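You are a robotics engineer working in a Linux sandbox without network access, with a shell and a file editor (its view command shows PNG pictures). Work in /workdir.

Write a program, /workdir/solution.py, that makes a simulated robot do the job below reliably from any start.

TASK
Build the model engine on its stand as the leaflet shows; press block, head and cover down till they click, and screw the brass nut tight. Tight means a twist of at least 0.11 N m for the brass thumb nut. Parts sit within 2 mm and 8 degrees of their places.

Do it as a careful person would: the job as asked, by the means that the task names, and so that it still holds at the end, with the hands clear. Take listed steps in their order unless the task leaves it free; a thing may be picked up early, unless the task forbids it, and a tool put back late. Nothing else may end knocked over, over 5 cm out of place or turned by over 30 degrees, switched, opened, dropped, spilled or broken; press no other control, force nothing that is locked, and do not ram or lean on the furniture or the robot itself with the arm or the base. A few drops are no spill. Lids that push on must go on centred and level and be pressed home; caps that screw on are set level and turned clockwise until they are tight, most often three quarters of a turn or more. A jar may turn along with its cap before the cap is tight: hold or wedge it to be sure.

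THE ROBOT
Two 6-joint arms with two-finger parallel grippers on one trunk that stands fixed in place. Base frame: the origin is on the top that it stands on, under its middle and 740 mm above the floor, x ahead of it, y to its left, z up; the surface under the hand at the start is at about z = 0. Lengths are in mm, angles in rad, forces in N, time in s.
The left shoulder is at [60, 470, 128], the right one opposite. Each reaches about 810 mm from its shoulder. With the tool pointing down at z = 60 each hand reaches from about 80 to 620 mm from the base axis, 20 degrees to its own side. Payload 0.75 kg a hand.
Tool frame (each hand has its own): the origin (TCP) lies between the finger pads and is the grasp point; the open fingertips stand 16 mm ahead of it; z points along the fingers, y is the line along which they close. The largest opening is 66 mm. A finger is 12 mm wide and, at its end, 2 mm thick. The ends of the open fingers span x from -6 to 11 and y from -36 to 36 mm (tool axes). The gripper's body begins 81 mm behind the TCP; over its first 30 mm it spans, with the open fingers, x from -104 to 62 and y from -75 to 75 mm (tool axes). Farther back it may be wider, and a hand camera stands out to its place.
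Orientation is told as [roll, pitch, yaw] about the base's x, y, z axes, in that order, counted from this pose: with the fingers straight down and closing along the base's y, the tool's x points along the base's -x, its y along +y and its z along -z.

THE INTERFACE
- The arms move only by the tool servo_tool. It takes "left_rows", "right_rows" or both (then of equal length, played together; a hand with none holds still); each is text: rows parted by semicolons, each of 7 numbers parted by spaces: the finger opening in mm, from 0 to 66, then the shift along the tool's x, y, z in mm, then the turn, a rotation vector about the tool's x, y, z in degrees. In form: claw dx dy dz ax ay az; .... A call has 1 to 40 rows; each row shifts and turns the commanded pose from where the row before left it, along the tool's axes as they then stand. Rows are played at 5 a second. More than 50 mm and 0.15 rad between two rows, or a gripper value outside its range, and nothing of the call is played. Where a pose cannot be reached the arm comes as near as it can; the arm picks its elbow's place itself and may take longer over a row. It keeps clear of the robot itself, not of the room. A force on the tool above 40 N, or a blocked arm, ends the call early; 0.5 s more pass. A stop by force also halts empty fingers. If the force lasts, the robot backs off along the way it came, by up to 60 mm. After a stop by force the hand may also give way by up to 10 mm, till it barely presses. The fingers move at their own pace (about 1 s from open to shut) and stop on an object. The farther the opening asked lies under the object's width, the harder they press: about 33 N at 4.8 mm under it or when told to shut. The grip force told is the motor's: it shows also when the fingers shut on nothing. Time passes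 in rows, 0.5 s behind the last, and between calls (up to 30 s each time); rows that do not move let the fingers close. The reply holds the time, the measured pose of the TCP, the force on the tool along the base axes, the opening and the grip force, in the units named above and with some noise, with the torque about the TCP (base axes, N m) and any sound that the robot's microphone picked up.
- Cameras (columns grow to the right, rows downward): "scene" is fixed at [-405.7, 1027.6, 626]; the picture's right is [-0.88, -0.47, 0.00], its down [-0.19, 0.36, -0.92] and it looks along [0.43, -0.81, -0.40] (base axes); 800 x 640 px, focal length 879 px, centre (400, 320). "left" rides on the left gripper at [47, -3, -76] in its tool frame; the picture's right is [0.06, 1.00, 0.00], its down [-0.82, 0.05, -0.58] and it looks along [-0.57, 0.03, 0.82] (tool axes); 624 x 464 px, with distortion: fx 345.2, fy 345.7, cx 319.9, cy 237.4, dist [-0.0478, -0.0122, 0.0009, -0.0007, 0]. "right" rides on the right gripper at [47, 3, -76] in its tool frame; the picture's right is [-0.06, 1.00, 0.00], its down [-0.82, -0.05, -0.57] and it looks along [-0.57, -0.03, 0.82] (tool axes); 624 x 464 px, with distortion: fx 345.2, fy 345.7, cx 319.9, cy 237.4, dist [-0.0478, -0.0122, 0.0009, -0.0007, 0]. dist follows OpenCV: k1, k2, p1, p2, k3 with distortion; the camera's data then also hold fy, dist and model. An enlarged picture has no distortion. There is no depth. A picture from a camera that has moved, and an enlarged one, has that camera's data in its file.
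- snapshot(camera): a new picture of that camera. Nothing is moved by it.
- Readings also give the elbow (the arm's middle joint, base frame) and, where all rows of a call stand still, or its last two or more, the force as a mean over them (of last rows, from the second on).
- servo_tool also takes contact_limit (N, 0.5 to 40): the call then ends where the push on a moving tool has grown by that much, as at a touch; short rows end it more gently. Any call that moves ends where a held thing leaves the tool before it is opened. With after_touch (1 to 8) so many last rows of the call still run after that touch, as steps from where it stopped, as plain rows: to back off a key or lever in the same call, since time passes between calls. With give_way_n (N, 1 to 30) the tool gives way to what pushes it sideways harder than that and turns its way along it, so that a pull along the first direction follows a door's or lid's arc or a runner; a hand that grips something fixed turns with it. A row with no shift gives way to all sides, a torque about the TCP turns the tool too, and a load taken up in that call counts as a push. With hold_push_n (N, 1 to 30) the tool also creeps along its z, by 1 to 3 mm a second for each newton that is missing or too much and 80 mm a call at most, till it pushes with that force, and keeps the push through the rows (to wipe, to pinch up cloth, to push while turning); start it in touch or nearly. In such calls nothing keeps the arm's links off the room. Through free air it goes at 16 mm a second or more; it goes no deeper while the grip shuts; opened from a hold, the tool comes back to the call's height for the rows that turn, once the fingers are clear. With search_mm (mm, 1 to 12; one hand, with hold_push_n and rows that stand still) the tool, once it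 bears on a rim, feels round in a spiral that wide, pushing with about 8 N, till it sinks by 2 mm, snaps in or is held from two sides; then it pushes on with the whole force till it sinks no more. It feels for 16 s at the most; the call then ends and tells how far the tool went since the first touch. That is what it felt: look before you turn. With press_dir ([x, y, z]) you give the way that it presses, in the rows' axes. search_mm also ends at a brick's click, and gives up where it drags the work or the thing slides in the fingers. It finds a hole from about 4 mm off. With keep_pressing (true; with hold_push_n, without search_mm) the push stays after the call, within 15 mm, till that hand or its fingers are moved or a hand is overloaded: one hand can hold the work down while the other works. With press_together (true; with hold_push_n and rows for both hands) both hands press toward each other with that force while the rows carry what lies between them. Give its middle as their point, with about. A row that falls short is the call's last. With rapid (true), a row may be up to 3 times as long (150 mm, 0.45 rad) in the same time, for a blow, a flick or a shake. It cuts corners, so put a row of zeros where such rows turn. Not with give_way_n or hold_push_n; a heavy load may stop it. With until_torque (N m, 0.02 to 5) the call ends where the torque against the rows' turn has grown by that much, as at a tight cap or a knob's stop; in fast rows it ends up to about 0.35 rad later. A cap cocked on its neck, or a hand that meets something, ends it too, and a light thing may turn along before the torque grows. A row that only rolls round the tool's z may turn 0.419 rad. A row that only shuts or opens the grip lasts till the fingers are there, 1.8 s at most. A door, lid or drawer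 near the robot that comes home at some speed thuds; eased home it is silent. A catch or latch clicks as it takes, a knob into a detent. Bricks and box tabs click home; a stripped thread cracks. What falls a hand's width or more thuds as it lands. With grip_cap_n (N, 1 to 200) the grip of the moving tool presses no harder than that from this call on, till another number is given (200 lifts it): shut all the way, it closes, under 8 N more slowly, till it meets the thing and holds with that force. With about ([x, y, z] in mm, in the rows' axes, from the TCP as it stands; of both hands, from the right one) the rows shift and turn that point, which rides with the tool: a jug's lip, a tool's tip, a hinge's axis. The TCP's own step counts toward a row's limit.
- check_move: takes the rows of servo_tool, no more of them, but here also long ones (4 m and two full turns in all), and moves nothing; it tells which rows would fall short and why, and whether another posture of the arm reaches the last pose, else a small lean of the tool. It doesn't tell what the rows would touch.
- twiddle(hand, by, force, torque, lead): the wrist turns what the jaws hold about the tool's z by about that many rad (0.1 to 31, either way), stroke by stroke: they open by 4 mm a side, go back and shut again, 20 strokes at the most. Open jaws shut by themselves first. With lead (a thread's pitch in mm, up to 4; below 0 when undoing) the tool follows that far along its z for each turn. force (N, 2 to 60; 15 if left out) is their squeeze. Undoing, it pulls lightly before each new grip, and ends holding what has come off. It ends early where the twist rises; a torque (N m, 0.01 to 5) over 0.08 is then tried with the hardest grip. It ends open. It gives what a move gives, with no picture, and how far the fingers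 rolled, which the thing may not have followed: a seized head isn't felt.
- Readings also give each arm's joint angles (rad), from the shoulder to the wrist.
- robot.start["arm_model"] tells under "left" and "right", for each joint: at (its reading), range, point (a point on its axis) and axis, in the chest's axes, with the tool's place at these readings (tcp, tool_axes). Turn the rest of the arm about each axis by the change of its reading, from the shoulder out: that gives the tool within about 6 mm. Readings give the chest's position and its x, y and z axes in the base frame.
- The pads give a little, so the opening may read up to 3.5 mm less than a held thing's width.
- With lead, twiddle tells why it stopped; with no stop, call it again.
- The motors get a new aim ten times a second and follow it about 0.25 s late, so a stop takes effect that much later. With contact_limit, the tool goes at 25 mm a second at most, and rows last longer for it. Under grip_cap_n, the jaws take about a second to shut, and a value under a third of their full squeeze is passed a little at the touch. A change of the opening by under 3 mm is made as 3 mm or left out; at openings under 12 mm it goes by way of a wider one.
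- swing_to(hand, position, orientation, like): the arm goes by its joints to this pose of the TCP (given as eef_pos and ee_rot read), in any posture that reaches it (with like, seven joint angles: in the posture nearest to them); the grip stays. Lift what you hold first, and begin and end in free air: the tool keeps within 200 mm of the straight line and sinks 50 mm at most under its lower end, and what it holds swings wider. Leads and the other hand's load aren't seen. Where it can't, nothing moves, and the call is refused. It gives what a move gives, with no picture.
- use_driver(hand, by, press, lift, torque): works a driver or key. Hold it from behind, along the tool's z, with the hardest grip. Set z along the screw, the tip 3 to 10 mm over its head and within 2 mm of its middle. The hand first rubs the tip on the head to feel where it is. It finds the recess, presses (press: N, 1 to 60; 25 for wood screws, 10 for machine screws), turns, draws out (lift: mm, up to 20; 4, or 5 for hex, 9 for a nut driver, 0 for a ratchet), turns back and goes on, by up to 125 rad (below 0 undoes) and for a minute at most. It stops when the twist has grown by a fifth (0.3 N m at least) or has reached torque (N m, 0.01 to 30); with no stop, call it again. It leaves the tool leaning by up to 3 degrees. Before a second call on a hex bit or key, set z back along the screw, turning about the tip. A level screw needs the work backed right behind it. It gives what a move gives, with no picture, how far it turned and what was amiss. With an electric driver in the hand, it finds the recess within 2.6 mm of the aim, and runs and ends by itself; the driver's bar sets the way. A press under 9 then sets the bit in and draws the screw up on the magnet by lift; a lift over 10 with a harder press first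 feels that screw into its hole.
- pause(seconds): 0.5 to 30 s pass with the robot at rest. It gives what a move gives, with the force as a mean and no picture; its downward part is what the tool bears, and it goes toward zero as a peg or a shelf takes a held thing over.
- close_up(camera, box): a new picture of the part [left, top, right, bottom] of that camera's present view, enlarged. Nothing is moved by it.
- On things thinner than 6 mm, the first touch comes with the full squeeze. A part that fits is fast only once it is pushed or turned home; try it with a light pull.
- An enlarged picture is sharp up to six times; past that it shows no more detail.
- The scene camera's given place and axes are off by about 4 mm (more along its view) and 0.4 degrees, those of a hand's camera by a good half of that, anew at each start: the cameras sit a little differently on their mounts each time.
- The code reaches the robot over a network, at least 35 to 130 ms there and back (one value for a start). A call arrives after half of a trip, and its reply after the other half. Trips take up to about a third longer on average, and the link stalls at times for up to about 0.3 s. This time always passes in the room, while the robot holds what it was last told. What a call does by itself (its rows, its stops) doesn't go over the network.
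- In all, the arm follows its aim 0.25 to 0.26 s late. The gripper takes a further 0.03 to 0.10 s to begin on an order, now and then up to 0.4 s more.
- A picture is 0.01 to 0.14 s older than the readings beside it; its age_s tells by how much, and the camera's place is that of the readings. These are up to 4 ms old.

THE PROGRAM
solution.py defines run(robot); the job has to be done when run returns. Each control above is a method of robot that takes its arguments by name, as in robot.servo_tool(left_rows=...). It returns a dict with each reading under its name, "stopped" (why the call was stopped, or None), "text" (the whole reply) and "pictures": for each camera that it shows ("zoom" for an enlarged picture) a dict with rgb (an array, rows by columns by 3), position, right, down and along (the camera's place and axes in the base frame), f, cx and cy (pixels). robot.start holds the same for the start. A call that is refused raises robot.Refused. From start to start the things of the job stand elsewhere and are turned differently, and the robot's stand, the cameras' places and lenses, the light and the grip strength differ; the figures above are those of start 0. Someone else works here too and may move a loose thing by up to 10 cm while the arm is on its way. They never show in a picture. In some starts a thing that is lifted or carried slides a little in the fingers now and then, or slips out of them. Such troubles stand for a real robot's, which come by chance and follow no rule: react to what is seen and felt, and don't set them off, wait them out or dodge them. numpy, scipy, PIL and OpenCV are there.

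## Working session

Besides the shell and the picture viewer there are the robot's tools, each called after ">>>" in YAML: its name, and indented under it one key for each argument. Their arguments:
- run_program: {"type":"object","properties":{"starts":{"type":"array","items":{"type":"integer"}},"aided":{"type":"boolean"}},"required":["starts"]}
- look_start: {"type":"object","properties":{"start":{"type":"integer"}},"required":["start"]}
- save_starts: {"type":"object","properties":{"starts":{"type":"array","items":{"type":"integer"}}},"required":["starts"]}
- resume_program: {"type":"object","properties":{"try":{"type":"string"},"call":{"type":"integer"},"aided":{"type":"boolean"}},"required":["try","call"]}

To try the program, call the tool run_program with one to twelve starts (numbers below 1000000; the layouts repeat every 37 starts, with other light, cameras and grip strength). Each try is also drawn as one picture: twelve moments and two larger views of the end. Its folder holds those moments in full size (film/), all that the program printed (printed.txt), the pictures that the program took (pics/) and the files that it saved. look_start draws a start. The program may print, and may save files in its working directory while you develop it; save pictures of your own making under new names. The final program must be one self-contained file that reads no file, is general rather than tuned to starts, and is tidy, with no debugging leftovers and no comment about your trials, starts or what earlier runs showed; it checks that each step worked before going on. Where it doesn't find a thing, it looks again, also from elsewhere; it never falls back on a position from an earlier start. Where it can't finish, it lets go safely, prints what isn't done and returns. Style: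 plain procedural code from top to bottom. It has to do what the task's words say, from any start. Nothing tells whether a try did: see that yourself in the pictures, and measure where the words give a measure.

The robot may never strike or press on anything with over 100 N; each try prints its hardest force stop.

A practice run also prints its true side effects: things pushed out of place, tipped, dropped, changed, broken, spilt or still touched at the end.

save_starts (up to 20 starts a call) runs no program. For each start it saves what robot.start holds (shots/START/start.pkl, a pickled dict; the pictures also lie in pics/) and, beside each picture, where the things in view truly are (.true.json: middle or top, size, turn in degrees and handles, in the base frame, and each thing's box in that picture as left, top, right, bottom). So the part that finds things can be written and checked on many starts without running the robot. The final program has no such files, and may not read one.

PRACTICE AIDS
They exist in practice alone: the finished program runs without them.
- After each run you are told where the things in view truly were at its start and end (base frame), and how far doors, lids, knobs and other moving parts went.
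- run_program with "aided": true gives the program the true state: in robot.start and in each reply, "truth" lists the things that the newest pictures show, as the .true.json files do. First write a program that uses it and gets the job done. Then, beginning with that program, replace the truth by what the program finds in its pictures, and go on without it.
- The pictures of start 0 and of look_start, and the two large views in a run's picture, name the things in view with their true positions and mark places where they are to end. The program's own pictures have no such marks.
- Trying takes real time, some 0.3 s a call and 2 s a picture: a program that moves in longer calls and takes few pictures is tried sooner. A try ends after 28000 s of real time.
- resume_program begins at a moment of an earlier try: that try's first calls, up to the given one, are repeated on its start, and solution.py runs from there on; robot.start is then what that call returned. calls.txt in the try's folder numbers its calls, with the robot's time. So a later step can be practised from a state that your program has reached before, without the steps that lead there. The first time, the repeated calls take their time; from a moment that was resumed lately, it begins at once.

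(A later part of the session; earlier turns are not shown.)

```bash
cd /workdir && python final.py && grep -n "truth\|dbg(\|show(\|open(\|pickle" solution.py; cp solution.py old/solution_069.py; mkdir -p old/src_c16 && cp src/*.py old/src_c16/; cat src/90_job.py
```

```text
unused top: {'run'}
2121 lines; long: []
# ---------------------------------------------------------------------------------------------------------------------
# The job
# ---------------------------------------------------------------------------------------------------------------------

def height_over(thing, goal):
    """How far over the goal the part is: infinitely far, if it is not in line with it."""
    miss = centre(thing) - centre(moved(thing, goal))
    dbg('inspect', miss, 'tilt %.3f' % angle(thing.T[:3, 2], goal[:3, 2]))
    return miss[2] if norm(miss[:2]) < 3 and angle(thing.T[:3, 2], goal[:3, 2]) < 0.14 else np.inf


def gauge(arms, thing):
    """Looks how the part sits, and tells how far over its seat it is."""
    arm = min(arms, key=lambda one: norm(tool_pose(one)[:3, 3] - centre(thing)))
    views = look_round(arm, thing)
    goal, middle = on_engine(arm.things, thing.seat), SHAPES[thing.kind].middle
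    feet = apply(goal, FITS[thing.kind].feet)
    tilt = np.cross(feet[-1] - feet[0], Z) / (norm(feet[-1] - feet[0]) ** 2 + 1)
    heights = {pair for h in range(0, FITS[thing.kind].entry + 1, 5) for pair in [(h, h), (0, h), (h, 0)][:2 * len(feet) - 1]}
    guesses = [nudge(goal, np.r_[Z * (a + b) / 2, tilt * (b - a)]) for a, b in heights]
    found = refit(thing, guesses, middle, spread((0.8, 0.8, 2), 1 / SHAPES[thing.kind].radius), views, arm.things)
    thing.T = found.T
    return height_over(thing, goal) if found.share > 0.35 else np.inf


def inspect(arms, thing):
    """The same, with a second look if the first does not show the part in line with its seat."""
    height = gauge(arms, thing)
    return height if height < np.inf else gauge(arms, thing)


def drive_home(arms, thing):
    """Checks a part that has been put on the engine, and presses it home as need be. The nut need only sit on its thread."""
    height = inspect(arms, thing)
    if thing.kind in BOXES:
        home = height < 5.5 and (press(arms, thing) or height < 0.6)
    else:
        for _ in range(2):
            if 1.4 < height < np.inf and thing.kind in TOPS:
                press(arms, thing)
                height = inspect(arms, thing)
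        home = height <= (8 if thing.kind == "nut" else 1.4)
    if not home:
        thing.seat = None
        raise Setback(f"the {thing.kind} is not home")
    thing.T, thing.landmark = on_engine(arms[0].things, thing.seat), True


def make_room(arms, thing):
    """Sets aside one of the loose parts that hem this one in."""
    near = others(loose(arms[0].things), thing)
    room = part_gaps(thing.kind, thing.T[None], near)[:, 0]
    for k in np.argsort(room)[:np.sum(room < 25)]:
        examine(arms, near[k])
        way = best_way(arms, [near[k]], None)
        dbg('ROOM', near[k].kind, way.cost)
        if way.cost <= 80:
            pick(way)
            return put(way.arm, way.rest)
    raise Setback(f"the fingers cannot get at the {thing.kind}")


def bring(arms, kind, seat):
    """Puts the handiest part of this kind on the seat, or does what brings that one move nearer."""
    things = arms[0].things
    goal = on_engine(things, seat)
    if not loose(things, kind):
        search(arms)
    choice = [one for one in loose(things, kind) if centre(one)[2] > 65] or loose(things, kind)
    if not choice:
        raise Setback(f"no loose {kind} is to be seen")
    thing = choice[0] if len(choice) == 1 else best_way(arms, choice, goal).thing
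    examine(arms, thing)
    if any(one.astray for one in things):
        return
    height = abs(height_over(thing, goal))
    if height <= 1.4:
        thing.seat = seat
        return
    if kind == "block" and abs(thing.T[2, 1]) > 0.8:
        return set_aside(hook_block(arms, thing))
    way = best_way(arms, [thing], goal)
    dbg('PLAN', kind, '%.1f' % way.cost, way.arm.hand, way.width, way.take[:3, 2], way.rest is None or way.rest[:3, 2:].T.ravel())
    if way.cost > 80 and height < FITS[kind].entry:
        thing.seat = seat  # What is stuck in its seat may yet be pressed home.
        return
    if way.cost > 80:
        return make_room(arms, thing)
    pick(way)
    if way.rest is not None:
        return put(way.arm, way.rest)
    try:
        put(way.arm, shift(0, 0, FITS[kind].drop) @ goal, FITS[kind].entry - FITS[kind].drop, fussy=True)
    except Setback:
        clear_hands(arms)
        look_round(way.arm, engine(things)[-1])  # The engine may have been pushed about.
        raise
    thing.seat = seat


def clear_hands(arms):
    for arm in arms:
        if arm.held:
            set_aside(arm)
        elif arm.claw < 66:
            let_go(arm)


def fit_part(arms, kind, seat):
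    """Does what is next for one step of the leaflet, and tells whether that step is done."""
    things = arms[0].things
    for stray in [thing for thing in things if thing.astray]:
        things[:] = others(things, stray)
        search(arms, centre(stray))
    thing = seated(things, kind, seat)
    if not thing:
        bring(arms, kind, seat)
    elif not thing.landmark:
        drive_home(arms, thing)
    return bool(thing)


def tighten(arms):
    """Screws the nut on, and tells whether it is tight and all the way down."""
    nut = next(part for part in engine(arms[0].things) if part.kind == "nut")
    tight = screw(arms, nut)
    clear_hands(arms)
    return tight and not 2 < inspect(arms, nut) < np.inf


def withdraw(arms):
    for arm in arms:
        park(arm)
    return True


def persist(tries, work, arms, *details):
    """Goes at a piece of work with empty hands till it tells that it is done, so many times at most."""
    for _ in range(tries):
        try:
            clear_hands(arms)
            if work(arms, *details):
                return True
        except (Setback, arms[0].robot.Refused) as setback:
            print("Setback:", setback)
            dbg('SETBACK', setback)
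    return False


def assemble(arms):
    """Works through the leaflet's steps in their order, and tells whether all are done."""
    return all(persist(14, fit_part, arms, *step) for step in STEPS)


def check_boots(arms):
    """The boots sit loosely, so each is looked at once more, and put back if it has been shaken out."""
    for part in engine(arms[0].things):
        if part.kind == "boot":
            part.landmark = False
            persist(1, fit_part, arms, part.kind, part.seat)
    assemble(arms)


def finish(arms):
    """Takes both hands clear. A part for which no better place is found is set down where it is."""
    if not persist(3, withdraw, arms):
        for arm in [one for one in arms if one.held]:
            with contextlib.suppress(Setback, arm.robot.Refused):
                set_down(arm)
        persist(2, withdraw, arms)


def run(robot):
    arms = set_up(robot)
    if not persist(4, get_bearings, arms):
        print("Nothing is built: the mat with the stand is not to be seen.")
        return
    tight = False
    if assemble(arms):
        tight = persist(4, tighten, arms)
        check_boots(arms)
    finish(arms)
    missing = [kind for kind, seat in STEPS if not seated(engine(arms[0].things), kind, seat)]
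    print("Not fitted: " + ", ".join(missing) if missing else "All parts are fitted.")
    print("The nut is tight." if tight else "The nut is not tight.")
```

```bash
cd /workdir && cat src/80_hand.py
```

```text
# ---------------------------------------------------------------------------------------------------------------------
# Handling a part
# ---------------------------------------------------------------------------------------------------------------------

def reach_for(arm, thing, take, opening):
    """Brings the open fingers to the part, with a last look on the way."""
    grip = inv(thing.T) @ take
    travel(arm, posture(arm, take @ shift(0, 0, -40)))
    views = [look_at(arm, thing).close]
    found = refit(thing, [thing.T], grip[:3, 3], spread((1.2, 1.2, 0.5), (0.008, 0.008, 0.02)), views, arm.things)
    if found.share + likeness(thing.kind, found.T[None], views)[0][0] / 2 < 0.48:
        raise Setback(f"the {thing.kind} has moved")
    thing.T = nearest_spin(thing.kind, found.T, thing.T)
    take = thing.T @ grip
    set_claw(arm, opening)
    slide(arm, take @ shift(0, 0, -16), 0.25)
    settle(arm, take @ shift(0, 0, -16), [PAD], 1.3)
    close_in(arm, take)


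def close_in(arm, take):
    """Goes the last bit to the part. Should the fingertips touch down a little early, a higher grip will do."""
    bias = arm.bias
    with contextlib.suppress(Setback):
        slide(arm, take, 0.15)
        settle(arm, take, [PAD], 0.8)
    miss = point(tool_pose(arm), PAD) - point(take, PAD)
    dbg('take', offset(tool_pose(arm), take) * MR)
    if norm(miss) > 3 or arm.reply[arm.hand + "_ft_force"][2] > 14:
        arm.bias = bias
        slide(arm, shift(0, 0, 0.5) @ tool_pose(arm), 0.15, free=False)
        dbg('EASED', offset(tool_pose(arm), take) * MR, arm.reply[arm.hand + "_ft_force"])
    if norm((point(tool_pose(arm), PAD) - point(take, PAD)) / (6, 6, 5.5)) > 1:
        raise Setback(f"something is in the way of the {arm.hand} hand")


def grasp(arm, thing, hold, width):
    """Shuts the fingers on the part and lifts it."""
    set_claw(arm, 0, grip_cap_n=FITS[thing.kind].squeeze)
    dbg('width', arm.width, arm.reply[arm.hand + '_grip_force'])
    if abs(arm.width + 1 - width) > 4:
        raise Setback(f"the fingers missed the {thing.kind}")
    arm.held, arm.hold, arm.span = thing, hold, arm.width
    slide(arm, shift(0, 0, 45) @ tool_pose(arm), 0.2)


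def pick(way):
    thing, meant = way.thing, inv(way.take) @ way.thing.T
    reach_for(way.arm, thing, way.take, way.opening)
    miss = offset(meant, inv(tool_pose(way.arm)) @ thing.T)
    grasp(way.arm, thing, nudge(meant, miss * [1, 0, 1, 0, 1, 0]), way.width)


def hook_block(arms, block):
    """Takes up the block where it lies on its side, too wide for the fingers, and tells which arm has it.

    One finger reaches into a bore and tips the block up, till the other can shut on the wall beside that bore.
    """
    up, things, ways = np.sign(block.T[2, 1]), others(arms[0].things, block), []
    edge = block.T @ shift(0, -27 * up, 0)
    for arm, x, heading, slant in itertools.product(arms, BORES[1:3], (0, np.pi), np.linspace(0.55, 1.05, 6)):
        R = rot(-up * slant * X) @ leaning(heading, 0)
        rim = np.array([x, 7.5 * up, 66])
        take = block.T @ pose(R, rim - R @ (2.5, -33 * up * np.sign(R[1, 1]), 3))
        tipped = edge @ turn(-up * np.r_[np.linspace(0, slant - 0.5, 4), slant][:, None] * X) @ inv(edge) @ block.T
        arc = pose(p=point(tipped[:-1], rim) - point(block.T, rim)) @ take
        cost = strain(arm, arc, 66, things).max() + 3 * slant - part_gaps("block", shift(0, 0, 5) @ tipped, things).min() / 4
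        grip = pose(leaning(heading, 0), (x, 18 * up, 57) - leaning(heading, 0) @ PAD)
        ways.append(Record(cost=cost, arm=arm, arc=arc, hold=inv(grip), slant=slant))
    way = min(ways, key=lambda one: one.cost)
    dbg('HOOK', way.cost, way.arm.hand, way.slant)
    if way.cost > 60:
        raise Setback("there is no room to tip the block up")
    reach_for(way.arm, block, way.arc[0], 66)
    start = tool_pose(way.arm)
    follow(way.arm, posture(way.arm, start @ inv(way.arc[0]) @ way.arc[1:]), 0.08, free=False)
    grasp(way.arm, block, way.hold, 18)
    return way.arm


def watch(arm, thing):
    """Brings the camera to where it sees, from the side, the part that the other hand holds."""
    targets, screens = np.tile(centre(thing), (1500, 1)), body(arm.other)
    q = outlooks(arm, targets, DICE.uniform(260, 460, (1500, 1)), 110, (-1.0, -0.3))
    q = q[hand_gaps(arm, q, 66, screens, 90.0).min(0) > 80][:80]
    if len(q):
        worth, ways = prospects(arm, q, thing, others(arm.things, thing) + screens)
        sidelong = np.minimum(abs(ways @ tool_pose(arm.other)[:3, 1]), 0.7)
        with contextlib.suppress(Setback):
            travel(arm, q[np.argmax(worth + 3 * sidelong - ways[:, 2])], beside=True)


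def check_hold(arm):
    """Measures how the part sits in the fingers, with both cameras: it may have slid. Tells whether that is clear."""
    looks = [look_at(arm, arm.held), look_at(arm.other, arm.held)]
    views = [look.close for look in looks[:1 + looks[1].located]]
    thing, pad, pivot = arm.held, tool_pose(arm) @ shift(*PAD), point(inv(arm.hold), PAD)
    doubt = spread((2.5, 0.6, 2.5), (0.02, 0.08, 0.02), pad[:3, :3])
    guesses = pad @ turn(Y * np.array([[0], [-0.22], [0.22], [-0.44], [0.44]])) @ inv(pad) @ thing.T
    found = refit(thing, guesses, pivot, doubt, views, arm.things)
    if found.share < 0.42:
        slid = pad @ nudge(FLAT, DICE.normal(size=(3000, 6)) * (7, 0, 7, 0, 0.6, 0)) @ inv(pad) @ thing.T
        guesses = slid[np.argsort(-likeness(thing.kind, slid, views, 120)[0])[:10]]
        found = refit(thing, [found.T, *guesses], pivot, doubt, views, arm.things)
    if found.share > 0.3:
        thing.T, arm.hold = found.T, inv(tool_pose(arm)) @ found.T
    return found.share > 0.3


def placings(arm, goal):
    """The tool poses that put the held part at the goal, and the strain of each."""
    tools = spins(arm.held.kind, goal) @ inv(arm.hold)
    return tools, strain(arm, tools, arm.width + 5, others(arm.things, arm.held))


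def aligned(arm, goal, tool):
    """The tool's pose, near the given one, at which the held part is at the goal."""
    return nearest_spin(arm.held.kind, goal, tool @ arm.hold) @ inv(arm.hold)


def realigned(arm, goal, tool, fussy):
    """The same, after a look at how the part is held."""
    if not check_hold(arm) and fussy:
        raise Setback(f"it is not clear how the {arm.held.kind} sits in the fingers")
    tool = aligned(arm, goal, tool)
    if strain(arm, tool, arm.width + 3, others(arm.things, arm.held)) > 100:
        raise Setback(f"the {arm.held.kind} has slid too far in the fingers")
    return tool


def descend(arm, tool, feet, height):
    """Lets the held part down to so high over its goal, and tells how far its feet then are from their places."""
    if not follow(arm, [trim(arm, shift(0, 0, height) @ tool, feet)[1]], 0.06, free=False):
        raise Setback(f"the {arm.held.kind} has met something hard")
    dbg('down', height, offset(tool, tool_pose(arm)) * MR, arm.reply[arm.hand + '_ft_force'][2], arm.reply['stopped'] or '', arm.reply.get('heard', ''), 'feet', (apply(tool_pose(arm), feet) - apply(tool, feet)).mean(0))
    return (apply(tool_pose(arm), feet) - apply(tool, feet)).mean(0)


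def lower(arm, goal, entry):
    """Lines the held part up, so high over the goal, and lets it down. Tells whether it got there."""
    tool, feet = aligned(arm, goal, tool_pose(arm)), apply(arm.hold, FITS[arm.held.kind].feet)
    for wander in 0.9, 1.0, 1.2, 1.5:
        settle(arm, shift(0, 0, entry + 2.5) @ tool, feet)
        miss = descend(arm, tool, feet, entry - 3)
        if norm(miss[:2]) < wander or miss[2] < entry - 3:
            break
    for height in np.linspace(entry - 3, -1.2, 2 + entry // 10)[1:]:
        if miss[2] > 0.5:
            miss = descend(arm, tool, feet, height)
        if miss[2] > height + 5.5:
            return False
    nut = arm.held.kind == "nut"  # It has to be seen to be over the stud, for it would fall off the tip.
    if miss[2] < 1.2 and not nut:
        return True
    check_hold(arm)
    feet = FITS[arm.held.kind].feet
    dbg('high', (apply(arm.held.T, feet) - apply(goal, feet)).ravel())
    return (apply(arm.held.T, feet) - apply(goal, feet))[:, 2].max() < (1.5 if nut else 5.5)


def ease_grip(arm):
    """Slackens the grip by degrees: a sudden release may jolt the engine, and throw the boots out of it."""
    for cap in 12, 7, 5, 3:
        set_claw(arm, 0, grip_cap_n=cap)


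def back_off(arm):
    slide(arm, tool_pose(arm) @ shift(0, 0, -40), 0.2)
    set_claw(arm, 66)


def let_go(arm):
    """Opens the fingers, so that they have no less room outside than inside, and draws them back."""
    thing, arm.held = arm.held, None
    if thing and FITS[thing.kind].squeeze >= 12:
        ease_grip(arm)
    spares = np.arange(2.75, 9)
    room = np.hstack([hand_gaps(arm, arm.q[None], arm.width + 2 * spare, others(arm.things, thing)) for spare in spares])
    able = np.minimum.accumulate((room > np.minimum(room[:, :1] - 0.5, spares)).all(0))
    dbg('spare', spares[able][-1])
    set_claw(arm, arm.width + 2 * spares[able][-1])
    back_off(arm)


def put(arm, goal, entry=4, fussy=False):
    """Takes the held part to the goal, which it starts to enter from so high, and lets go.

    If not fussy, wherever it touches down will do.
    """
    tools, costs = placings(arm, goal)
    dbg('put', costs.min())
    if costs.min() > 60:
        raise Setback(f"the {arm.held.kind} cannot be put there as it is held")
    tool = tools[np.argmin(costs + rows_to(arm, posture(arm, tools)) / 30)]
    travel(arm, posture(arm, shift(0, 0, entry + 30) @ tool))
    watch(arm.other, arm.held)
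    tool = realigned(arm, goal, tool, fussy)
    slide(arm, shift(0, 0, entry + 30) @ tool, 0.2)
    settle(arm, shift(0, 0, entry + 30) @ tool, [PAD], 3)
    for stray in 0, 0, 0, 0.8, 1.2, 1.5:
        slide(arm, shift(0, 0, entry + 7) @ tool, 0.2)
        before, tool = tool, realigned(arm, goal, tool, fussy)
        steady = norm(offset(before, tool) / np.repeat([5, 0.1], 3)) < 1
        if steady and (lower(arm, shift(*stray * unit(DICE.normal(size=2)), 0) @ goal, entry) or not fussy):
            return let_go(arm)
    raise Setback(f"the {arm.held.kind} does not go in")


def set_aside(arm):
    """Puts the held part down on a free patch of the mat: the way it rests best, or else as the grip allows."""
    kind = arm.held.kind
    slide(arm, shift(0, 0, 30) @ tool_pose(arm), 0.2)
    for rests in FITS[kind].rests, [turn(Y * np.pi / 4 * (kind not in BOXES))], [pose(arm.held.T[:3, :3])]:
        places = clear_places(arm.held, arm.things, rests, 24)
        costs = [placings(arm, place)[1].min() for place in places]
        if min(costs, default=np.inf) < 30:
            return put(arm, places[np.argmin(costs)])
    raise Setback(f"there is no room to put the {arm.held.kind} down")


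def set_down(arm):
    """Lowers the held part onto whatever is under it, and lets go."""
    drops = pose(p=-Z * np.arange(600)[:, None])
    room = part_gaps(arm.held.kind, drops @ arm.held.T, others(arm.things, arm.held)).min(0)
    slide(arm, drops[np.argmax(room < 1)] @ tool_pose(arm), 0.1, free=False)
    let_go(arm)


# ---------------------------------------------------------------------------------------------------------------------
# Pressing and screwing
# ---------------------------------------------------------------------------------------------------------------------

# How high over a part's origin the fingertips press on it, and how far apart.
TOPS = dict(crank=(13.6, 11), block=(66, 38), piston=(23, 0), head=(24, 40), cam=(3.5, 0), cover=(28.6, 28), boot=(13, 0))
TIGHT = 0.16  # N m: the twist asked for, and enough over it to make up for the readings' noise.
FREE_THREAD = 36.75  # The stud takes six turns of the nut; for this much of them it runs free of the air cleaner.


def press(arms, thing):
    """Presses on the part's top with the fingertips, ever harder, till it is down. Tells whether it clicked."""
    top, width = TOPS[thing.kind]
    down = -np.inf if thing.kind in BOXES else on_engine(arms[0].things, thing.seat)[2, 3] + top + 1.6
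    headings = np.arange(0, 2 * np.pi, np.pi if thing.kind in BOXES else np.pi / 6)
    R = on_engine(arms[0].things, FLAT)[:3, :3] @ leaning(*np.meshgrid(headings, (-0.2, 0, 0.2))).reshape(-1, 3, 3)
    tools = pose(R, thing.T[:3, 3] + Z * top - R @ TIP)
    costs = np.array([strain(arm, shift(0, 0, 4) @ tools, width, arm.things) for arm in arms])
    side, k = np.unravel_index(costs.argmin(), costs.shape)
    arm, tool = arms[side], tools[k]
    dbg('touch', arm.hand, costs.min(), tool[:3, 2])
    if costs.min() > 200:
        raise Setback("there is no room for the fingers to press")
    travel(arm, posture(arm, tool @ shift(0, 0, -40)))
    locate(arm, picture(arm))
    set_claw(arm, width)
    slide(arm, shift(0, 0, 7) @ tool, 0.2)
    settle(arm, shift(0, 0, 5) @ tool, [TIP], 0.9)
    slide(arm, shift(0, 0, -1) @ tool, 0.06, free=False)
    rest = arm.aim
    for force in (10, 17, 23, 28, 33, 38) if thing.kind in (*BOXES, "piston") else (10, 17, 23, 28):
        through = push(arm, rest, force)
        clicked = "snap" in arm.reply.get("heard", "")
        dbg('press', force, tool_pose(arm)[:3, 3], arm.reply.get('heard', ''), arm.reply['stopped'] or '', arm.reply[arm.hand + '_ft_force'])
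        if clicked or not through or point(tool_pose(arm), TIP)[2] < down:
            break
    if clicked:
        print(f"The {thing.kind} has clicked home.")
    push(arm, rest, 0)
    back_off(arm)
    return clicked


def straddle(arms, spot):
    """Brings the open fingers of the handier arm over the nut, nearly upright, and tells which arm that is.

    A straight elbow makes the hand's height unsteady, so a slight lean is worth while to bend it.
    """
    R = leaning(*np.meshgrid(np.arange(24) * np.pi / 12, np.linspace(-0.16, 0.16, 9))).reshape(-1, 3, 3)
    tools, costs = pose(R, spot + 15 * Z - R @ PAD), []
    for arm in arms:
        q = posture(arm, tools)
        cost = 60 * angle(R[:, :, 2], -Z) ** 2 + 3 / (q[:, 2] - 0.15) + (q[:, 5] / 1.8) ** 8 - mat_in_view(arm, q)
        costs.append(np.where(leeway(arm, q) > 0, cost, np.inf))
    if np.min(costs) == np.inf:
        raise Setback("the nut is out of reach")
    side, k = np.unravel_index(np.argmin(costs), np.shape(costs))
    arm = arms[side]
    dbg('SCREW', arm.hand, np.min(costs), tools[k, :3, 2], posture(arm, tools[k]))
    travel(arm, posture(arm, tools[k]) + (0, -0.1, 0.08, 0, 0.02, 0))
    locate(arm, picture(arm))
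    set_claw(arm, 35)
    slide(arm, tools[k], 0.15)
    settle(arm, shift(0, 0, -4) @ tools[k], [PAD], 1.5)
    return arm


def rolled(arm, spot, roll):
    """Postures that lead to this roll with the pads at the spot. The shoulder, which sticks, has no part in it."""
    q = np.c_[np.tile(arm.q[:5], (7, 1)), np.linspace(arm.q[5], roll, 8)[1:]]
    q[:, 2:5] += (spot - point(tool_pose(arm, q), PAD)) @ inv(sweeps(arm, PAD)[2:5])
    return q


def feel_nut(arm, spot):
    """Moves the spot after the nut, which has centred the shut fingers on itself."""
    if arm.width < 22:
        raise Setback("the fingers have missed the nut")
    tool = tool_pose(arm)
    spot[:2] += 0.7 * tool[:2, 1] * ((point(tool, PAD) - spot)[:2] @ tool[:2, 1])


def grip_nut(arm, spot, roll):
    """Opens the fingers, rolls them back and shuts them on the nut, too lightly to rock the engine."""
    set_claw(arm, 35)
    for _ in range(6):
        follow(arm, rolled(arm, spot, roll), 0.9)
        if norm((point(tool_pose(arm), PAD) - spot) / (1.3, 1.3, 2.5)) < 1:
            break
    set_claw(arm, 0, grip_cap_n=3)
    feel_nut(arm, spot)


def turn_nut(arm, spot, by):
    """Turns the nut clockwise, and gives the twist that the wrist then bears."""
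    aims = rolled(arm, spot - Z, arm.q[5] + by) + arm.bias
    aims[:, :2] = arm.aim[:2]
    play(arm, paced(arm, [arm.aim, *aims], 0.9))
    torques = [reply[arm.hand + "_torque"] for reply in (arm.reply, arm.robot.pause(seconds=0.5))]
    dbg('turn %.2f'%by, 'w', arm.width, (point(tool_pose(arm), PAD) - spot).round(1), 'tw %.2f'%(-np.mean(torques, 0) @ read_pose(arm.reply, arm.hand)[:3, 2]), arm.reply.get('heard') or '', (arm.reply['stopped'] or '')[28:42], [(*map(int, t['centre']), int(t['yaw'])) for t in LOG.robot.truth if 'nut' in t['name']], [int(t['yaw']) for t in LOG.robot.truth if 'boot' in t['name']])
    return -np.mean(torques, 0) @ read_pose(arm.reply, arm.hand)[:3, 2]


def twist_nut(arm, spot, idle):
    """Turns the nut on in small steps with a firm grip, and gives the last twist less the idle one."""
    for cap in 8, 16, 200:
        set_claw(arm, 0, grip_cap_n=cap)
    feel_nut(arm, spot)
    start, twist = arm.q[5], 0.0
    for _ in range(16):
        twist = turn_nut(arm, spot, min(TIGHT + 0.07 - twist, 0.2)) - idle
        if twist > TIGHT or arm.q[5] - start > (1.7 if twist > 0.05 else 0.92):
            break
    ease_grip(arm)
    return twist


def screw(arms, nut):
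    """Runs the nut down with light strokes, and does the last bit with firm ones. Tells whether it is tight."""
    spot = point(on_engine(arms[0].things, nut.seat), 5 * Z)
    arm = straddle(arms, spot)
    middle, idle = arm.q[5], [0.04]
    while nut.turned < FREE_THREAD - 0.1:
        stroke = min(2.1, FREE_THREAD - nut.turned)
        grip_nut(arm, spot, middle - 1.05)
        nut.turned += stroke
        idle.append(turn_nut(arm, spot, stroke))
        feel_nut(arm, spot)
    for _ in range(10):
        grip_nut(arm, spot, middle - 0.52)
        twist = twist_nut(arm, spot, np.clip(np.median(idle), 0.03, 0.08))
        if twist > TIGHT:
            print(f"The nut has taken a twist of {twist:.2f} N m.")
            return True
    return False
```

>>> run_program:
  starts: [234,235,236,237,238,239,240,241,242,270]
  aided: false

```text
start 234: the program ran to its end; ended at 1766 s after 1189 calls; force stops 0; side effects: none; picture: runs/069_start234/film.png
truly, at the start (base frame, mm): crankshaft middle [285.0, 223.0, 34.0], turned -90.0 degrees; piston middle [158.0, 302.0, 14.0], turned -76.0 degrees; piston middle [212.0, 242.0, 36.0], turned -90.0 degrees; piston middle [125.0, 227.0, 12.0], turned 157.0 degrees; piston middle [181.0, 145.0, 21.0], turned 9.0 degrees; camshaft middle [258.0, -208.0, 25.0], turned -90.0 degrees; camshaft middle [308.0, -208.0, 25.0], turned -90.0 degrees; spark plug boot middle [276.0, 124.0, 23.0], turned 72.0 degrees; spark plug boot middle [344.0, -139.0, 23.0], turned 143.0 degrees; spark plug boot middle [202.0, -214.0, 25.0], turned -90.0 degrees; spark plug boot middle [247.0, -344.0, 7.0], turned 75.0 degrees; air cleaner middle [210.0, -325.0, 14.0], turned -3.0 degrees; cylinder block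 middle [390.0, 223.0, 48.0], turned -90.0 degrees; cylinder head middle [411.0, 45.0, 39.0], turned -90.0 degrees; cam cover middle [420.0, -135.0, 24.0], turned -90.0 degrees; brass thumb nut middle [455.0, -260.0, 17.0], turned -92.0 degrees
truly, at the end (base frame, mm): crankshaft middle [248.0, 6.0, 68.0], turned -90.0 degrees; camshaft middle [234.0, -3.0, 167.0], turned -90.0 degrees; camshaft middle [262.0, -3.0, 167.0], turned -90.0 degrees; spark plug boot middle [248.0, 48.0, 189.0], turned 87.0 degrees; spark plug boot middle [248.0, 20.0, 189.0], turned -164.0 degrees; spark plug boot middle [248.0, -9.0, 189.0], turned -149.0 degrees; spark plug boot middle [248.0, -36.0, 189.0], turned 177.0 degrees; air cleaner middle [306.0, 5.0, 171.0], turned -142.0 degrees; cylinder block middle [248.0, 6.0, 106.0], turned -90.0 degrees; cylinder head middle [271.0, 5.0, 163.0], turned -90.0 degrees; cam cover middle [248.0, 6.0, 172.0], turned -90.0 degrees; brass thumb nut middle [306.0, 5.0, 185.0], turned 63.0 degrees; engine project board middle [320.0, 5.0, 20.0], turned -90.0 degrees; engine stand middle [263.0, 5.0, 76.0], turned -90.0 degrees
The block has clicked home.
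The head has clicked home.
The cover has clicked home.
The nut has taken a twist of 0.18 N m.
All parts are fitted.
The nut is tight.

start 235: the program ran to its end; ended at 1701 s after 1154 calls; force stops 0; side effects: none; picture: runs/069_start235/film.png
truly, at the start (base frame, mm): crankshaft middle [185.0, 223.0, 34.0], turned -90.0 degrees; piston middle [112.0, 290.0, 36.0], turned -90.0 degrees; piston middle [112.0, 242.0, 36.0], turned -90.0 degrees; piston middle [232.0, 154.0, 22.0], turned -91.0 degrees; piston middle [58.0, 159.0, 23.0], turned -133.0 degrees; camshaft middle [158.0, -208.0, 25.0], turned -90.0 degrees; camshaft middle [208.0, -208.0, 25.0], turned -90.0 degrees; spark plug boot middle [77.0, -295.0, 23.0], turned 132.0 degrees; spark plug boot middle [242.0, -234.0, 23.0], turned -24.0 degrees; spark plug boot middle [29.0, -216.0, 7.0], turned 102.0 degrees; spark plug boot middle [102.0, -256.0, 25.0], turned -90.0 degrees; air cleaner middle [365.0, -274.0, 17.0], turned -49.0 degrees; cylinder block middle [290.0, 223.0, 48.0], turned -90.0 degrees; cylinder head middle [311.0, 45.0, 39.0], turned -90.0 degrees; cam cover middle [320.0, -135.0, 24.0], turned -90.0 degrees; brass thumb nut middle [253.0, -149.0, 17.0], turned 103.0 degrees
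truly, at the end (base frame, mm): crankshaft middle [150.0, 5.0, 68.0], turned -89.0 degrees; camshaft middle [136.0, -4.0, 167.0], turned -90.0 degrees; camshaft middle [163.0, -5.0, 167.0], turned -90.0 degrees; spark plug boot middle [149.0, 18.0, 189.0], turned 18.0 degrees; spark plug boot middle [149.0, 46.0, 189.0], turned -155.0 degrees; spark plug boot middle [150.0, -37.0, 189.0], turned 82.0 degrees; spark plug boot middle [149.0, -10.0, 189.0], turned -6.0 degrees; air cleaner middle [208.0, 5.0, 171.0], turned -31.0 degrees; cylinder block middle [150.0, 4.0, 106.0], turned -89.0 degrees; cylinder head middle [172.0, 5.0, 163.0], turned -90.0 degrees; cam cover middle [150.0, 4.0, 172.0], turned -90.0 degrees; brass thumb nut middle [208.0, 5.0, 185.0], turned 52.0 degrees; engine leaflet middle [494.0, 24.0, 133.0], turned -88.0 degrees; folded blue t-shirt middle [160.0, 703.0, 31.0], turned -89.0 degrees
The block has clicked home.
Setback: the piston has moved
Setback: the piston is not where it was
The head has clicked home.
The cover has clicked home.
The nut has taken a twist of 0.17 N m.
All parts are fitted.
The nut is tight.

start 236: the program ran to its end; ended at 1734 s after 1128 calls; force stops 0; side effects: none; picture: runs/069_start236/film.png
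truly, at the start (base frame, mm): crankshaft middle [285.0, 223.0, 34.0], turned -90.0 degrees; piston middle [165.0, 286.0, 14.0], turned -115.0 degrees; piston middle [212.0, 242.0, 36.0], turned -90.0 degrees; piston middle [453.0, 241.0, 22.0], turned 126.0 degrees; piston middle [173.0, 214.0, 22.0], turned -1.0 degrees; camshaft middle [258.0, -208.0, 25.0], turned -90.0 degrees; camshaft middle [308.0, -208.0, 25.0], turned -90.0 degrees; spark plug boot middle [281.0, -391.0, 7.0], turned 8.0 degrees; spark plug boot middle [268.0, 124.0, 23.0], turned 116.0 degrees; spark plug boot middle [226.0, -218.0, 23.0], turned 3.0 degrees; spark plug boot middle [190.0, -311.0, 23.0], turned 62.0 degrees; air cleaner middle [404.0, -292.0, 17.0], turned 93.0 degrees; cylinder block middle [394.0, 158.0, 37.0], turned 175.0 degrees; cylinder head middle [411.0, 45.0, 39.0], turned -90.0 degrees; cam cover middle [420.0, -135.0, 24.0], turned -90.0 degrees; brass thumb nut middle [157.0, -226.0, 7.0], turned -161.0 degrees
truly, at the end (base frame, mm): crankshaft middle [250.0, 6.0, 68.0], turned -89.0 degrees; camshaft middle [236.0, -3.0, 167.0], turned -89.0 degrees; camshaft middle [264.0, -3.0, 167.0], turned -89.0 degrees; spark plug boot middle [250.0, -36.0, 189.0], turned 98.0 degrees; spark plug boot middle [249.0, 48.0, 189.0], turned 133.0 degrees; spark plug boot middle [250.0, -8.0, 189.0], turned -53.0 degrees; spark plug boot middle [250.0, 20.0, 189.0], turned -72.0 degrees; air cleaner middle [307.0, 7.0, 171.0], turned -14.0 degrees; cylinder block middle [250.0, 6.0, 106.0], turned -89.0 degrees; cylinder head middle [272.0, 6.0, 163.0], turned -89.0 degrees; cam cover middle [250.0, 6.0, 172.0], turned -89.0 degrees; brass thumb nut middle [308.0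, 7.0, 185.0], turned 93.0 degrees; folded blue t-shirt middle [260.0, 703.0, 31.0], turned -89.0 degrees; folded blue t-shirt middle [263.0, 707.0, 10.0], turned -91.0 degrees; engine project board middle [320.0, 5.0, 20.0], turned -90.0 degrees; engine stand middle [265.0, 6.0, 76.0], turned -89.0 degrees
The block has clicked home.
Setback: the head has moved
The head has clicked home.
The cover has clicked home.
The nut has taken a twist of 0.16 N m.
All parts are fitted.
The nut is tight.

start 237: the program ran to its end; ended at 1744 s after 1128 calls; force stops 0; side effects: none; picture: runs/069_start237/film.png
truly, at the start (base frame, mm): crankshaft middle [185.0, 223.0, 34.0], turned -90.0 degrees; piston middle [81.0, 299.0, 21.0], turned -162.0 degrees; piston middle [112.0, 242.0, 36.0], turned -90.0 degrees; piston middle [354.0, 249.0, 22.0], turned -148.0 degrees; piston middle [174.0, 332.0, 23.0], turned -6.0 degrees; camshaft middle [158.0, -209.0, 25.0], turned -90.0 degrees; camshaft middle [208.0, -209.0, 25.0], turned -90.0 degrees; spark plug boot middle [251.0, -88.0, 23.0], turned 144.0 degrees; spark plug boot middle [223.0, -321.0, 13.0], turned -70.0 degrees; spark plug boot middle [118.0, -310.0, 23.0], turned 31.0 degrees; air cleaner middle [384.0, -257.0, 13.0], turned 168.0 degrees; cylinder block middle [290.0, 223.0, 48.0], turned -90.0 degrees; cylinder head middle [311.0, 45.0, 39.0], turned -90.0 degrees; cam cover middle [320.0, -135.0, 24.0], turned -90.0 degrees; brass thumb nut middle [313.0, -305.0, 17.0], turned 165.0 degrees; engine leaflet middle [491.0, 17.0, 133.0], turned -89.0 degrees
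truly, at the end (base frame, mm): crankshaft middle [150.0, 4.0, 68.0], turned -90.0 degrees; camshaft middle [136.0, -4.0, 167.0], turned -90.0 degrees; camshaft middle [164.0, -4.0, 167.0], turned -90.0 degrees; spark plug boot middle [150.0, 47.0, 189.0], turned 93.0 degrees; spark plug boot middle [149.0, -38.0, 189.0], turned -141.0 degrees; spark plug boot middle [150.0, -10.0, 189.0], turned -93.0 degrees; spark plug boot middle [150.0, 18.0, 189.0], turned -71.0 degrees; air cleaner middle [208.0, 4.0, 171.0], turned 162.0 degrees; cylinder block middle [150.0, 4.0, 106.0], turned -90.0 degrees; cylinder head middle [172.0, 4.0, 163.0], turned -90.0 degrees; cam cover middle [150.0, 4.0, 172.0], turned -90.0 degrees; brass thumb nut middle [208.0, 4.0, 185.0], turned 127.0 degrees; engine leaflet middle [491.0, 17.0, 133.0], turned -89.0 degrees; folded blue t-shirt middle [160.0, 703.0, 31.0], turned -89.0 degrees
The block has clicked home.
The head has clicked home.
The cover has clicked home.
The nut has taken a twist of 0.20 N m.
All parts are fitted.
The nut is tight.

start 238: the program ran to its end; ended at 1794 s after 1165 calls; force stops 0; side effects: none; picture: runs/069_start238/film.png
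truly, at the start (base frame, mm): crankshaft middle [314.0, 151.0, 28.0], turned -87.0 degrees; piston middle [198.0, 314.0, 12.0], turned -97.0 degrees; piston middle [212.0, 192.0, 36.0], turned -90.0 degrees; piston middle [373.0, 308.0, 23.0], turned 157.0 degrees; piston middle [271.0, 283.0, 23.0], turned 24.0 degrees; camshaft middle [258.0, -258.0, 25.0], turned -90.0 degrees; camshaft middle [308.0, -258.0, 25.0], turned -90.0 degrees; spark plug boot middle [156.0, -313.0, 13.0], turned 127.0 degrees; spark plug boot middle [365.0, -108.0, 23.0], turned -2.0 degrees; spark plug boot middle [224.0, -336.0, 23.0], turned -170.0 degrees; spark plug boot middle [229.0, -369.0, 13.0], turned -76.0 degrees; air cleaner middle [361.0, -362.0, 17.0], turned 95.0 degrees; cylinder block middle [390.0, 173.0, 48.0], turned -90.0 degrees; cylinder head middle [411.0, -5.0, 39.0], turned -90.0 degrees; cam cover middle [405.0, -224.0, 24.0], turned -47.0 degrees; brass thumb nut middle [155.0, -178.0, 7.0], turned 2.0 degrees
truly, at the end (base frame, mm): crankshaft middle [247.0, -46.0, 68.0], turned -90.0 degrees; camshaft middle [233.0, -55.0, 167.0], turned -90.0 degrees; camshaft middle [261.0, -55.0, 167.0], turned -90.0 degrees; spark plug boot middle [247.0, -60.0, 189.0], turned 77.0 degrees; spark plug boot middle [248.0, -4.0, 189.0], turned -16.0 degrees; spark plug boot middle [248.0, -32.0, 189.0], turned -97.0 degrees; spark plug boot middle [248.0, -88.0, 189.0], turned -132.0 degrees; air cleaner middle [306.0, -47.0, 171.0], turned -174.0 degrees; cylinder block middle [247.0, -46.0, 106.0], turned -90.0 degrees; cylinder head middle [270.0, -46.0, 163.0], turned -90.0 degrees; cam cover middle [247.0, -46.0, 172.0], turned -90.0 degrees; brass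 thumb nut middle [305.0, -46.0, 185.0], turned 20.0 degrees; folded blue t-shirt middle [260.0, 653.0, 31.0], turned -89.0 degrees; folded blue t-shirt middle [263.0, 657.0, 10.0], turned -91.0 degrees; engine stand middle [262.0, -46.0, 76.0], turned -90.0 degrees; engine project board middle [320.0, -45.0, 20.0], turned -90.0 degrees
The block has clicked home.
The head has clicked home.
The cover has clicked home.
Setback: the nut is not where it was
The nut has taken a twist of 0.21 N m.
All parts are fitted.
The nut is tight.

start 239: the program ran to its end; ended at 2069 s after 1328 calls; force stops 0; side effects: none; picture: runs/069_start239/film.png
truly, at the start (base frame, mm): crankshaft middle [285.0, 223.0, 34.0], turned -90.0 degrees; piston middle [313.0, 378.0, 11.0], turned 156.0 degrees; piston middle [212.0, 242.0, 36.0], turned -90.0 degrees; piston middle [157.0, -133.0, 23.0], turned 122.0 degrees; piston middle [181.0, 144.0, 21.0], turned -180.0 degrees; camshaft middle [258.0, -208.0, 25.0], turned -90.0 degrees; camshaft middle [308.0, -208.0, 25.0], turned -90.0 degrees; spark plug boot middle [246.0, -185.0, 23.0], turned 121.0 degrees; spark plug boot middle [357.0, -95.0, 23.0], turned 107.0 degrees; spark plug boot middle [242.0, -326.0, 10.0], turned -90.0 degrees; spark plug boot middle [190.0, -309.0, 23.0], turned 157.0 degrees; air cleaner middle [443.0, -314.0, 17.0], turned -133.0 degrees; cylinder block middle [400.0, 183.0, 37.0], turned -30.0 degrees; cylinder head middle [411.0, 45.0, 39.0], turned -90.0 degrees; cam cover middle [420.0, -135.0, 24.0], turned -90.0 degrees; brass thumb nut middle [368.0, -237.0, 17.0], turned -92.0 degrees
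truly, at the end (base frame, mm): crankshaft middle [248.0, 6.0, 68.0], turned -90.0 degrees; camshaft middle [234.0, -3.0, 167.0], turned -90.0 degrees; camshaft middle [262.0, -3.0, 167.0], turned -90.0 degrees; spark plug boot middle [248.0, -36.0, 189.0], turned 58.0 degrees; spark plug boot middle [248.0, 19.0, 189.0], turned 127.0 degrees; spark plug boot middle [248.0, -9.0, 189.0], turned -176.0 degrees; spark plug boot middle [248.0, 47.0, 189.0], turned 47.0 degrees; air cleaner middle [306.0, 5.0, 171.0], turned 77.0 degrees; cylinder block middle [248.0, 6.0, 106.0], turned -90.0 degrees; cylinder head middle [271.0, 6.0, 163.0], turned -90.0 degrees; cam cover middle [248.0, 6.0, 172.0], turned -90.0 degrees; brass thumb nut middle [306.0, 6.0, 185.0], turned 32.0 degrees; folded blue t-shirt middle [260.0, 703.0, 31.0], turned -89.0 degrees; folded blue t-shirt middle [263.0, 707.0, 10.0], turned -91.0 degrees; engine project board middle [320.0, 5.0, 20.0], turned -90.0 degrees; engine stand middle [263.0, 6.0, 76.0], turned -90.0 degrees
The block has clicked home.
The head has clicked home.
The cover has clicked home.
Setback: the boot has moved
Setback: the boot is not where it was
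The nut has taken a twist of 0.18 N m.
All parts are fitted.
The nut is tight.

start 240: the program ran to its end; ended at 1784 s after 1145 calls; force stops 0; side effects: none; picture: runs/069_start240/film.png
truly, at the start (base frame, mm): crankshaft middle [285.0, 223.0, 34.0], turned -90.0 degrees; piston middle [224.0, 348.0, 11.0], turned -85.0 degrees; piston middle [212.0, 242.0, 36.0], turned -90.0 degrees; piston middle [174.0, 126.0, 22.0], turned 5.0 degrees; piston middle [212.0, 146.0, 36.0], turned -90.0 degrees; camshaft middle [258.0, -208.0, 25.0], turned -90.0 degrees; camshaft middle [331.0, -185.0, 19.0], turned 54.0 degrees; spark plug boot middle [192.0, -326.0, 13.0], turned -163.0 degrees; spark plug boot middle [173.0, -186.0, 23.0], turned 16.0 degrees; spark plug boot middle [202.0, -214.0, 25.0], turned -90.0 degrees; spark plug boot middle [219.0, -293.0, 23.0], turned -138.0 degrees; air cleaner middle [322.0, -329.0, 13.0], turned 172.0 degrees; cylinder block middle [390.0, 223.0, 48.0], turned -90.0 degrees; cylinder head middle [411.0, 45.0, 39.0], turned -90.0 degrees; cam cover middle [420.0, -135.0, 24.0], turned -90.0 degrees; brass thumb nut middle [361.0, -73.0, 17.0], turned 78.0 degrees
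truly, at the end (base frame, mm): crankshaft middle [250.0, 6.0, 68.0], turned -89.0 degrees; camshaft middle [264.0, -2.0, 167.0], turned -90.0 degrees; camshaft middle [236.0, -2.0, 167.0], turned -90.0 degrees; spark plug boot middle [250.0, -8.0, 189.0], turned -66.0 degrees; spark plug boot middle [250.0, 20.0, 189.0], turned -48.0 degrees; spark plug boot middle [250.0, -36.0, 189.0], turned -41.0 degrees; spark plug boot middle [249.0, 48.0, 189.0], turned -17.0 degrees; air cleaner middle [308.0, 6.0, 171.0], turned -71.0 degrees; cylinder block middle [250.0, 6.0, 106.0], turned -90.0 degrees; cylinder head middle [272.0, 6.0, 163.0], turned -90.0 degrees; cam cover middle [250.0, 6.0, 172.0], turned -90.0 degrees; brass thumb nut middle [308.0, 6.0, 185.0], turned 30.0 degrees; folded blue t-shirt middle [260.0, 703.0, 31.0], turned -89.0 degrees; folded blue t-shirt middle [263.0, 707.0, 10.0], turned -91.0 degrees; engine project board middle [320.0, 5.0, 20.0], turned -90.0 degrees; engine stand middle [265.0, 6.0, 76.0], turned -90.0 degrees
The block has clicked home.
The head has clicked home.
The cover has clicked home.
The nut has taken a twist of 0.17 N m.
All parts are fitted.
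The nut is tight.

start 241: the program ran to its end; ended at 1858 s after 1265 calls; force stops 0; side effects: none; picture: runs/069_start241/film.png
truly, at the start (base frame, mm): crankshaft middle [285.0, 223.0, 34.0], turned -90.0 degrees; piston middle [212.0, 290.0, 36.0], turned -90.0 degrees; piston middle [212.0, 242.0, 36.0], turned -90.0 degrees; piston middle [171.0, 117.0, 22.0], turned 6.0 degrees; piston middle [172.0, 314.0, 22.0], turned 24.0 degrees; camshaft middle [258.0, -209.0, 25.0], turned -90.0 degrees; camshaft middle [308.0, -209.0, 25.0], turned -90.0 degrees; spark plug boot middle [114.0, -131.0, 7.0], turned 161.0 degrees; spark plug boot middle [270.0, -321.0, 13.0], turned 41.0 degrees; spark plug boot middle [212.0, -288.0, 23.0], turned -94.0 degrees; spark plug boot middle [202.0, -256.0, 25.0], turned -90.0 degrees; air cleaner middle [365.0, -320.0, 16.0], turned -178.0 degrees; cylinder block middle [390.0, 223.0, 48.0], turned -90.0 degrees; cylinder head middle [411.0, 45.0, 39.0], turned -90.0 degrees; cam cover middle [420.0, -135.0, 24.0], turned -90.0 degrees; brass thumb nut middle [362.0, -209.0, 17.0], turned 126.0 degrees
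truly, at the end (base frame, mm): crankshaft middle [249.0, 5.0, 68.0], turned -90.0 degrees; camshaft middle [235.0, -4.0, 167.0], turned -90.0 degrees; camshaft middle [264.0, -4.0, 167.0], turned -90.0 degrees; spark plug boot middle [249.0, -37.0, 189.0], turned -173.0 degrees; spark plug boot middle [250.0, 20.0, 189.0], turned 179.0 degrees; spark plug boot middle [249.0, 47.0, 189.0], turned 37.0 degrees; spark plug boot middle [249.0, -9.0, 189.0], turned -151.0 degrees; air cleaner middle [307.0, 6.0, 171.0], turned -72.0 degrees; cylinder block middle [250.0, 5.0, 106.0], turned -90.0 degrees; cylinder head middle [272.0, 5.0, 163.0], turned -90.0 degrees; cam cover middle [250.0, 5.0, 172.0], turned -90.0 degrees; brass thumb nut middle [308.0, 5.0, 185.0], turned -118.0 degrees; folded blue t-shirt middle [260.0, 703.0, 31.0], turned -89.0 degrees; folded blue t-shirt middle [263.0, 707.0, 10.0], turned -91.0 degrees; engine project board middle [320.0, 5.0, 20.0], turned -90.0 degrees; engine stand middle [265.0, 5.0, 76.0], turned -90.0 degrees
The block has clicked home.
The head has clicked home.
The cover has clicked home.
The nut has taken a twist of 0.18 N m.
All parts are fitted.
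The nut is tight.

start 242: the program ran to its end; ended at 1975 s after 1290 calls; force stops 0; side effects: none; picture: runs/069_start242/film.png
truly, at the start (base frame, mm): crankshaft middle [285.0, 223.0, 34.0], turned -90.0 degrees; piston middle [212.0, 290.0, 36.0], turned -90.0 degrees; piston middle [212.0, 242.0, 36.0], turned -90.0 degrees; piston middle [167.0, 348.0, 12.0], turned 125.0 degrees; camshaft middle [258.0, -208.0, 25.0], turned -90.0 degrees; camshaft middle [308.0, -208.0, 25.0], turned -90.0 degrees; spark plug boot middle [289.0, -327.0, 13.0], turned 136.0 degrees; spark plug boot middle [350.0, -193.0, 23.0], turned -121.0 degrees; spark plug boot middle [202.0, -214.0, 25.0], turned -90.0 degrees; spark plug boot middle [190.0, -319.0, 13.0], turned 34.0 degrees; air cleaner middle [408.0, -283.0, 17.0], turned 128.0 degrees; cylinder block middle [390.0, 223.0, 48.0], turned -90.0 degrees; cylinder head middle [411.0, 45.0, 39.0], turned -90.0 degrees; cam cover middle [420.0, -135.0, 24.0], turned -90.0 degrees; brass thumb nut middle [364.0, -110.0, 17.0], turned -92.0 degrees; engine stand middle [263.0, 5.0, 76.0], turned -90.0 degrees
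truly, at the end (base frame, mm): crankshaft middle [249.0, 6.0, 68.0], turned -90.0 degrees; camshaft middle [234.0, -3.0, 167.0], turned -90.0 degrees; camshaft middle [263.0, -3.0, 167.0], turned -90.0 degrees; spark plug boot middle [248.0, 20.0, 189.0], turned -89.0 degrees; spark plug boot middle [248.0, 48.0, 189.0], turned -165.0 degrees; spark plug boot middle [249.0, -8.0, 189.0], turned -7.0 degrees; spark plug boot middle [249.0, -36.0, 189.0], turned -50.0 degrees; air cleaner middle [307.0, 6.0, 171.0], turned -123.0 degrees; cylinder block middle [249.0, 6.0, 106.0], turned -89.0 degrees; cylinder head middle [272.0, 6.0, 163.0], turned -90.0 degrees; cam cover middle [249.0, 6.0, 172.0], turned -90.0 degrees; brass thumb nut middle [307.0, 6.0, 185.0], turned 31.0 degrees; folded blue t-shirt middle [260.0, 703.0, 31.0], turned -89.0 degrees; engine project board middle [320.0, 5.0, 20.0], turned -90.0 degrees
Setback: the block has slipped from the fingers
Setback: the block has slipped from the fingers
The block has clicked home.
Setback: the head has slipped from the fingers
The head has clicked home.
The cover has clicked home.
The nut has taken a twist of 0.16 N m.
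All parts are fitted.
The nut is tight.

start 270: the program ran to its end; ended at 1907 s after 1254 calls; force stops 0; side effects: none; picture: runs/069_start270/film.png
truly, at the start (base frame, mm): crankshaft middle [335.0, 173.0, 34.0], turned -90.0 degrees; piston middle [301.0, 176.0, 30.0], turned 80.0 degrees; piston middle [330.0, 276.0, 17.0], turned -124.0 degrees; piston middle [232.0, 288.0, 23.0], turned 176.0 degrees; piston middle [298.0, 126.0, 28.0], turned -108.0 degrees; camshaft middle [308.0, -259.0, 25.0], turned -90.0 degrees; camshaft middle [358.0, -259.0, 25.0], turned -90.0 degrees; spark plug boot middle [493.0, -325.0, 23.0], turned 15.0 degrees; spark plug boot middle [291.0, -169.0, 23.0], turned 175.0 degrees; spark plug boot middle [252.0, -264.0, 25.0], turned -90.0 degrees; spark plug boot middle [244.0, -349.0, 23.0], turned 82.0 degrees; air cleaner middle [310.0, -380.0, 13.0], turned -135.0 degrees; cylinder block middle [440.0, 173.0, 48.0], turned -90.0 degrees; cylinder head middle [461.0, -5.0, 39.0], turned -90.0 degrees; cam cover middle [459.0, -162.0, 24.0], turned -48.0 degrees; brass thumb nut middle [555.0, -272.0, 7.0], turned 59.0 degrees
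truly, at the end (base frame, mm): crankshaft middle [297.0, -47.0, 68.0], turned -89.0 degrees; camshaft middle [284.0, -56.0, 167.0], turned -89.0 degrees; camshaft middle [312.0, -55.0, 167.0], turned -89.0 degrees; spark plug boot middle [297.0, -6.0, 189.0], turned 5.0 degrees; spark plug boot middle [298.0, -61.0, 189.0], turned 165.0 degrees; spark plug boot middle [298.0, -89.0, 189.0], turned -127.0 degrees; spark plug boot middle [297.0, -34.0, 189.0], turned -162.0 degrees; air cleaner middle [356.0, -46.0, 171.0], turned 0.0 degrees; cylinder block middle [297.0, -47.0, 106.0], turned -89.0 degrees; cylinder head middle [320.0, -47.0, 163.0], turned -89.0 degrees; cam cover middle [297.0, -47.0, 172.0], turned -89.0 degrees; brass thumb nut middle [355.0, -47.0, 185.0], turned 33.0 degrees; folded blue t-shirt middle [310.0, 653.0, 31.0], turned -89.0 degrees; folded blue t-shirt middle [313.0, 657.0, 10.0], turned -91.0 degrees; engine stand middle [312.0, -47.0, 76.0], turned -89.0 degrees; engine project board middle [370.0, -46.0, 20.0], turned -90.0 degrees
The block has clicked home.
Setback: the head has moved
Setback: the head is not where it was
The head has clicked home.
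The cover has clicked home.
The nut has taken a twist of 0.20 N m.
All parts are fitted.
The nut is tight.
```

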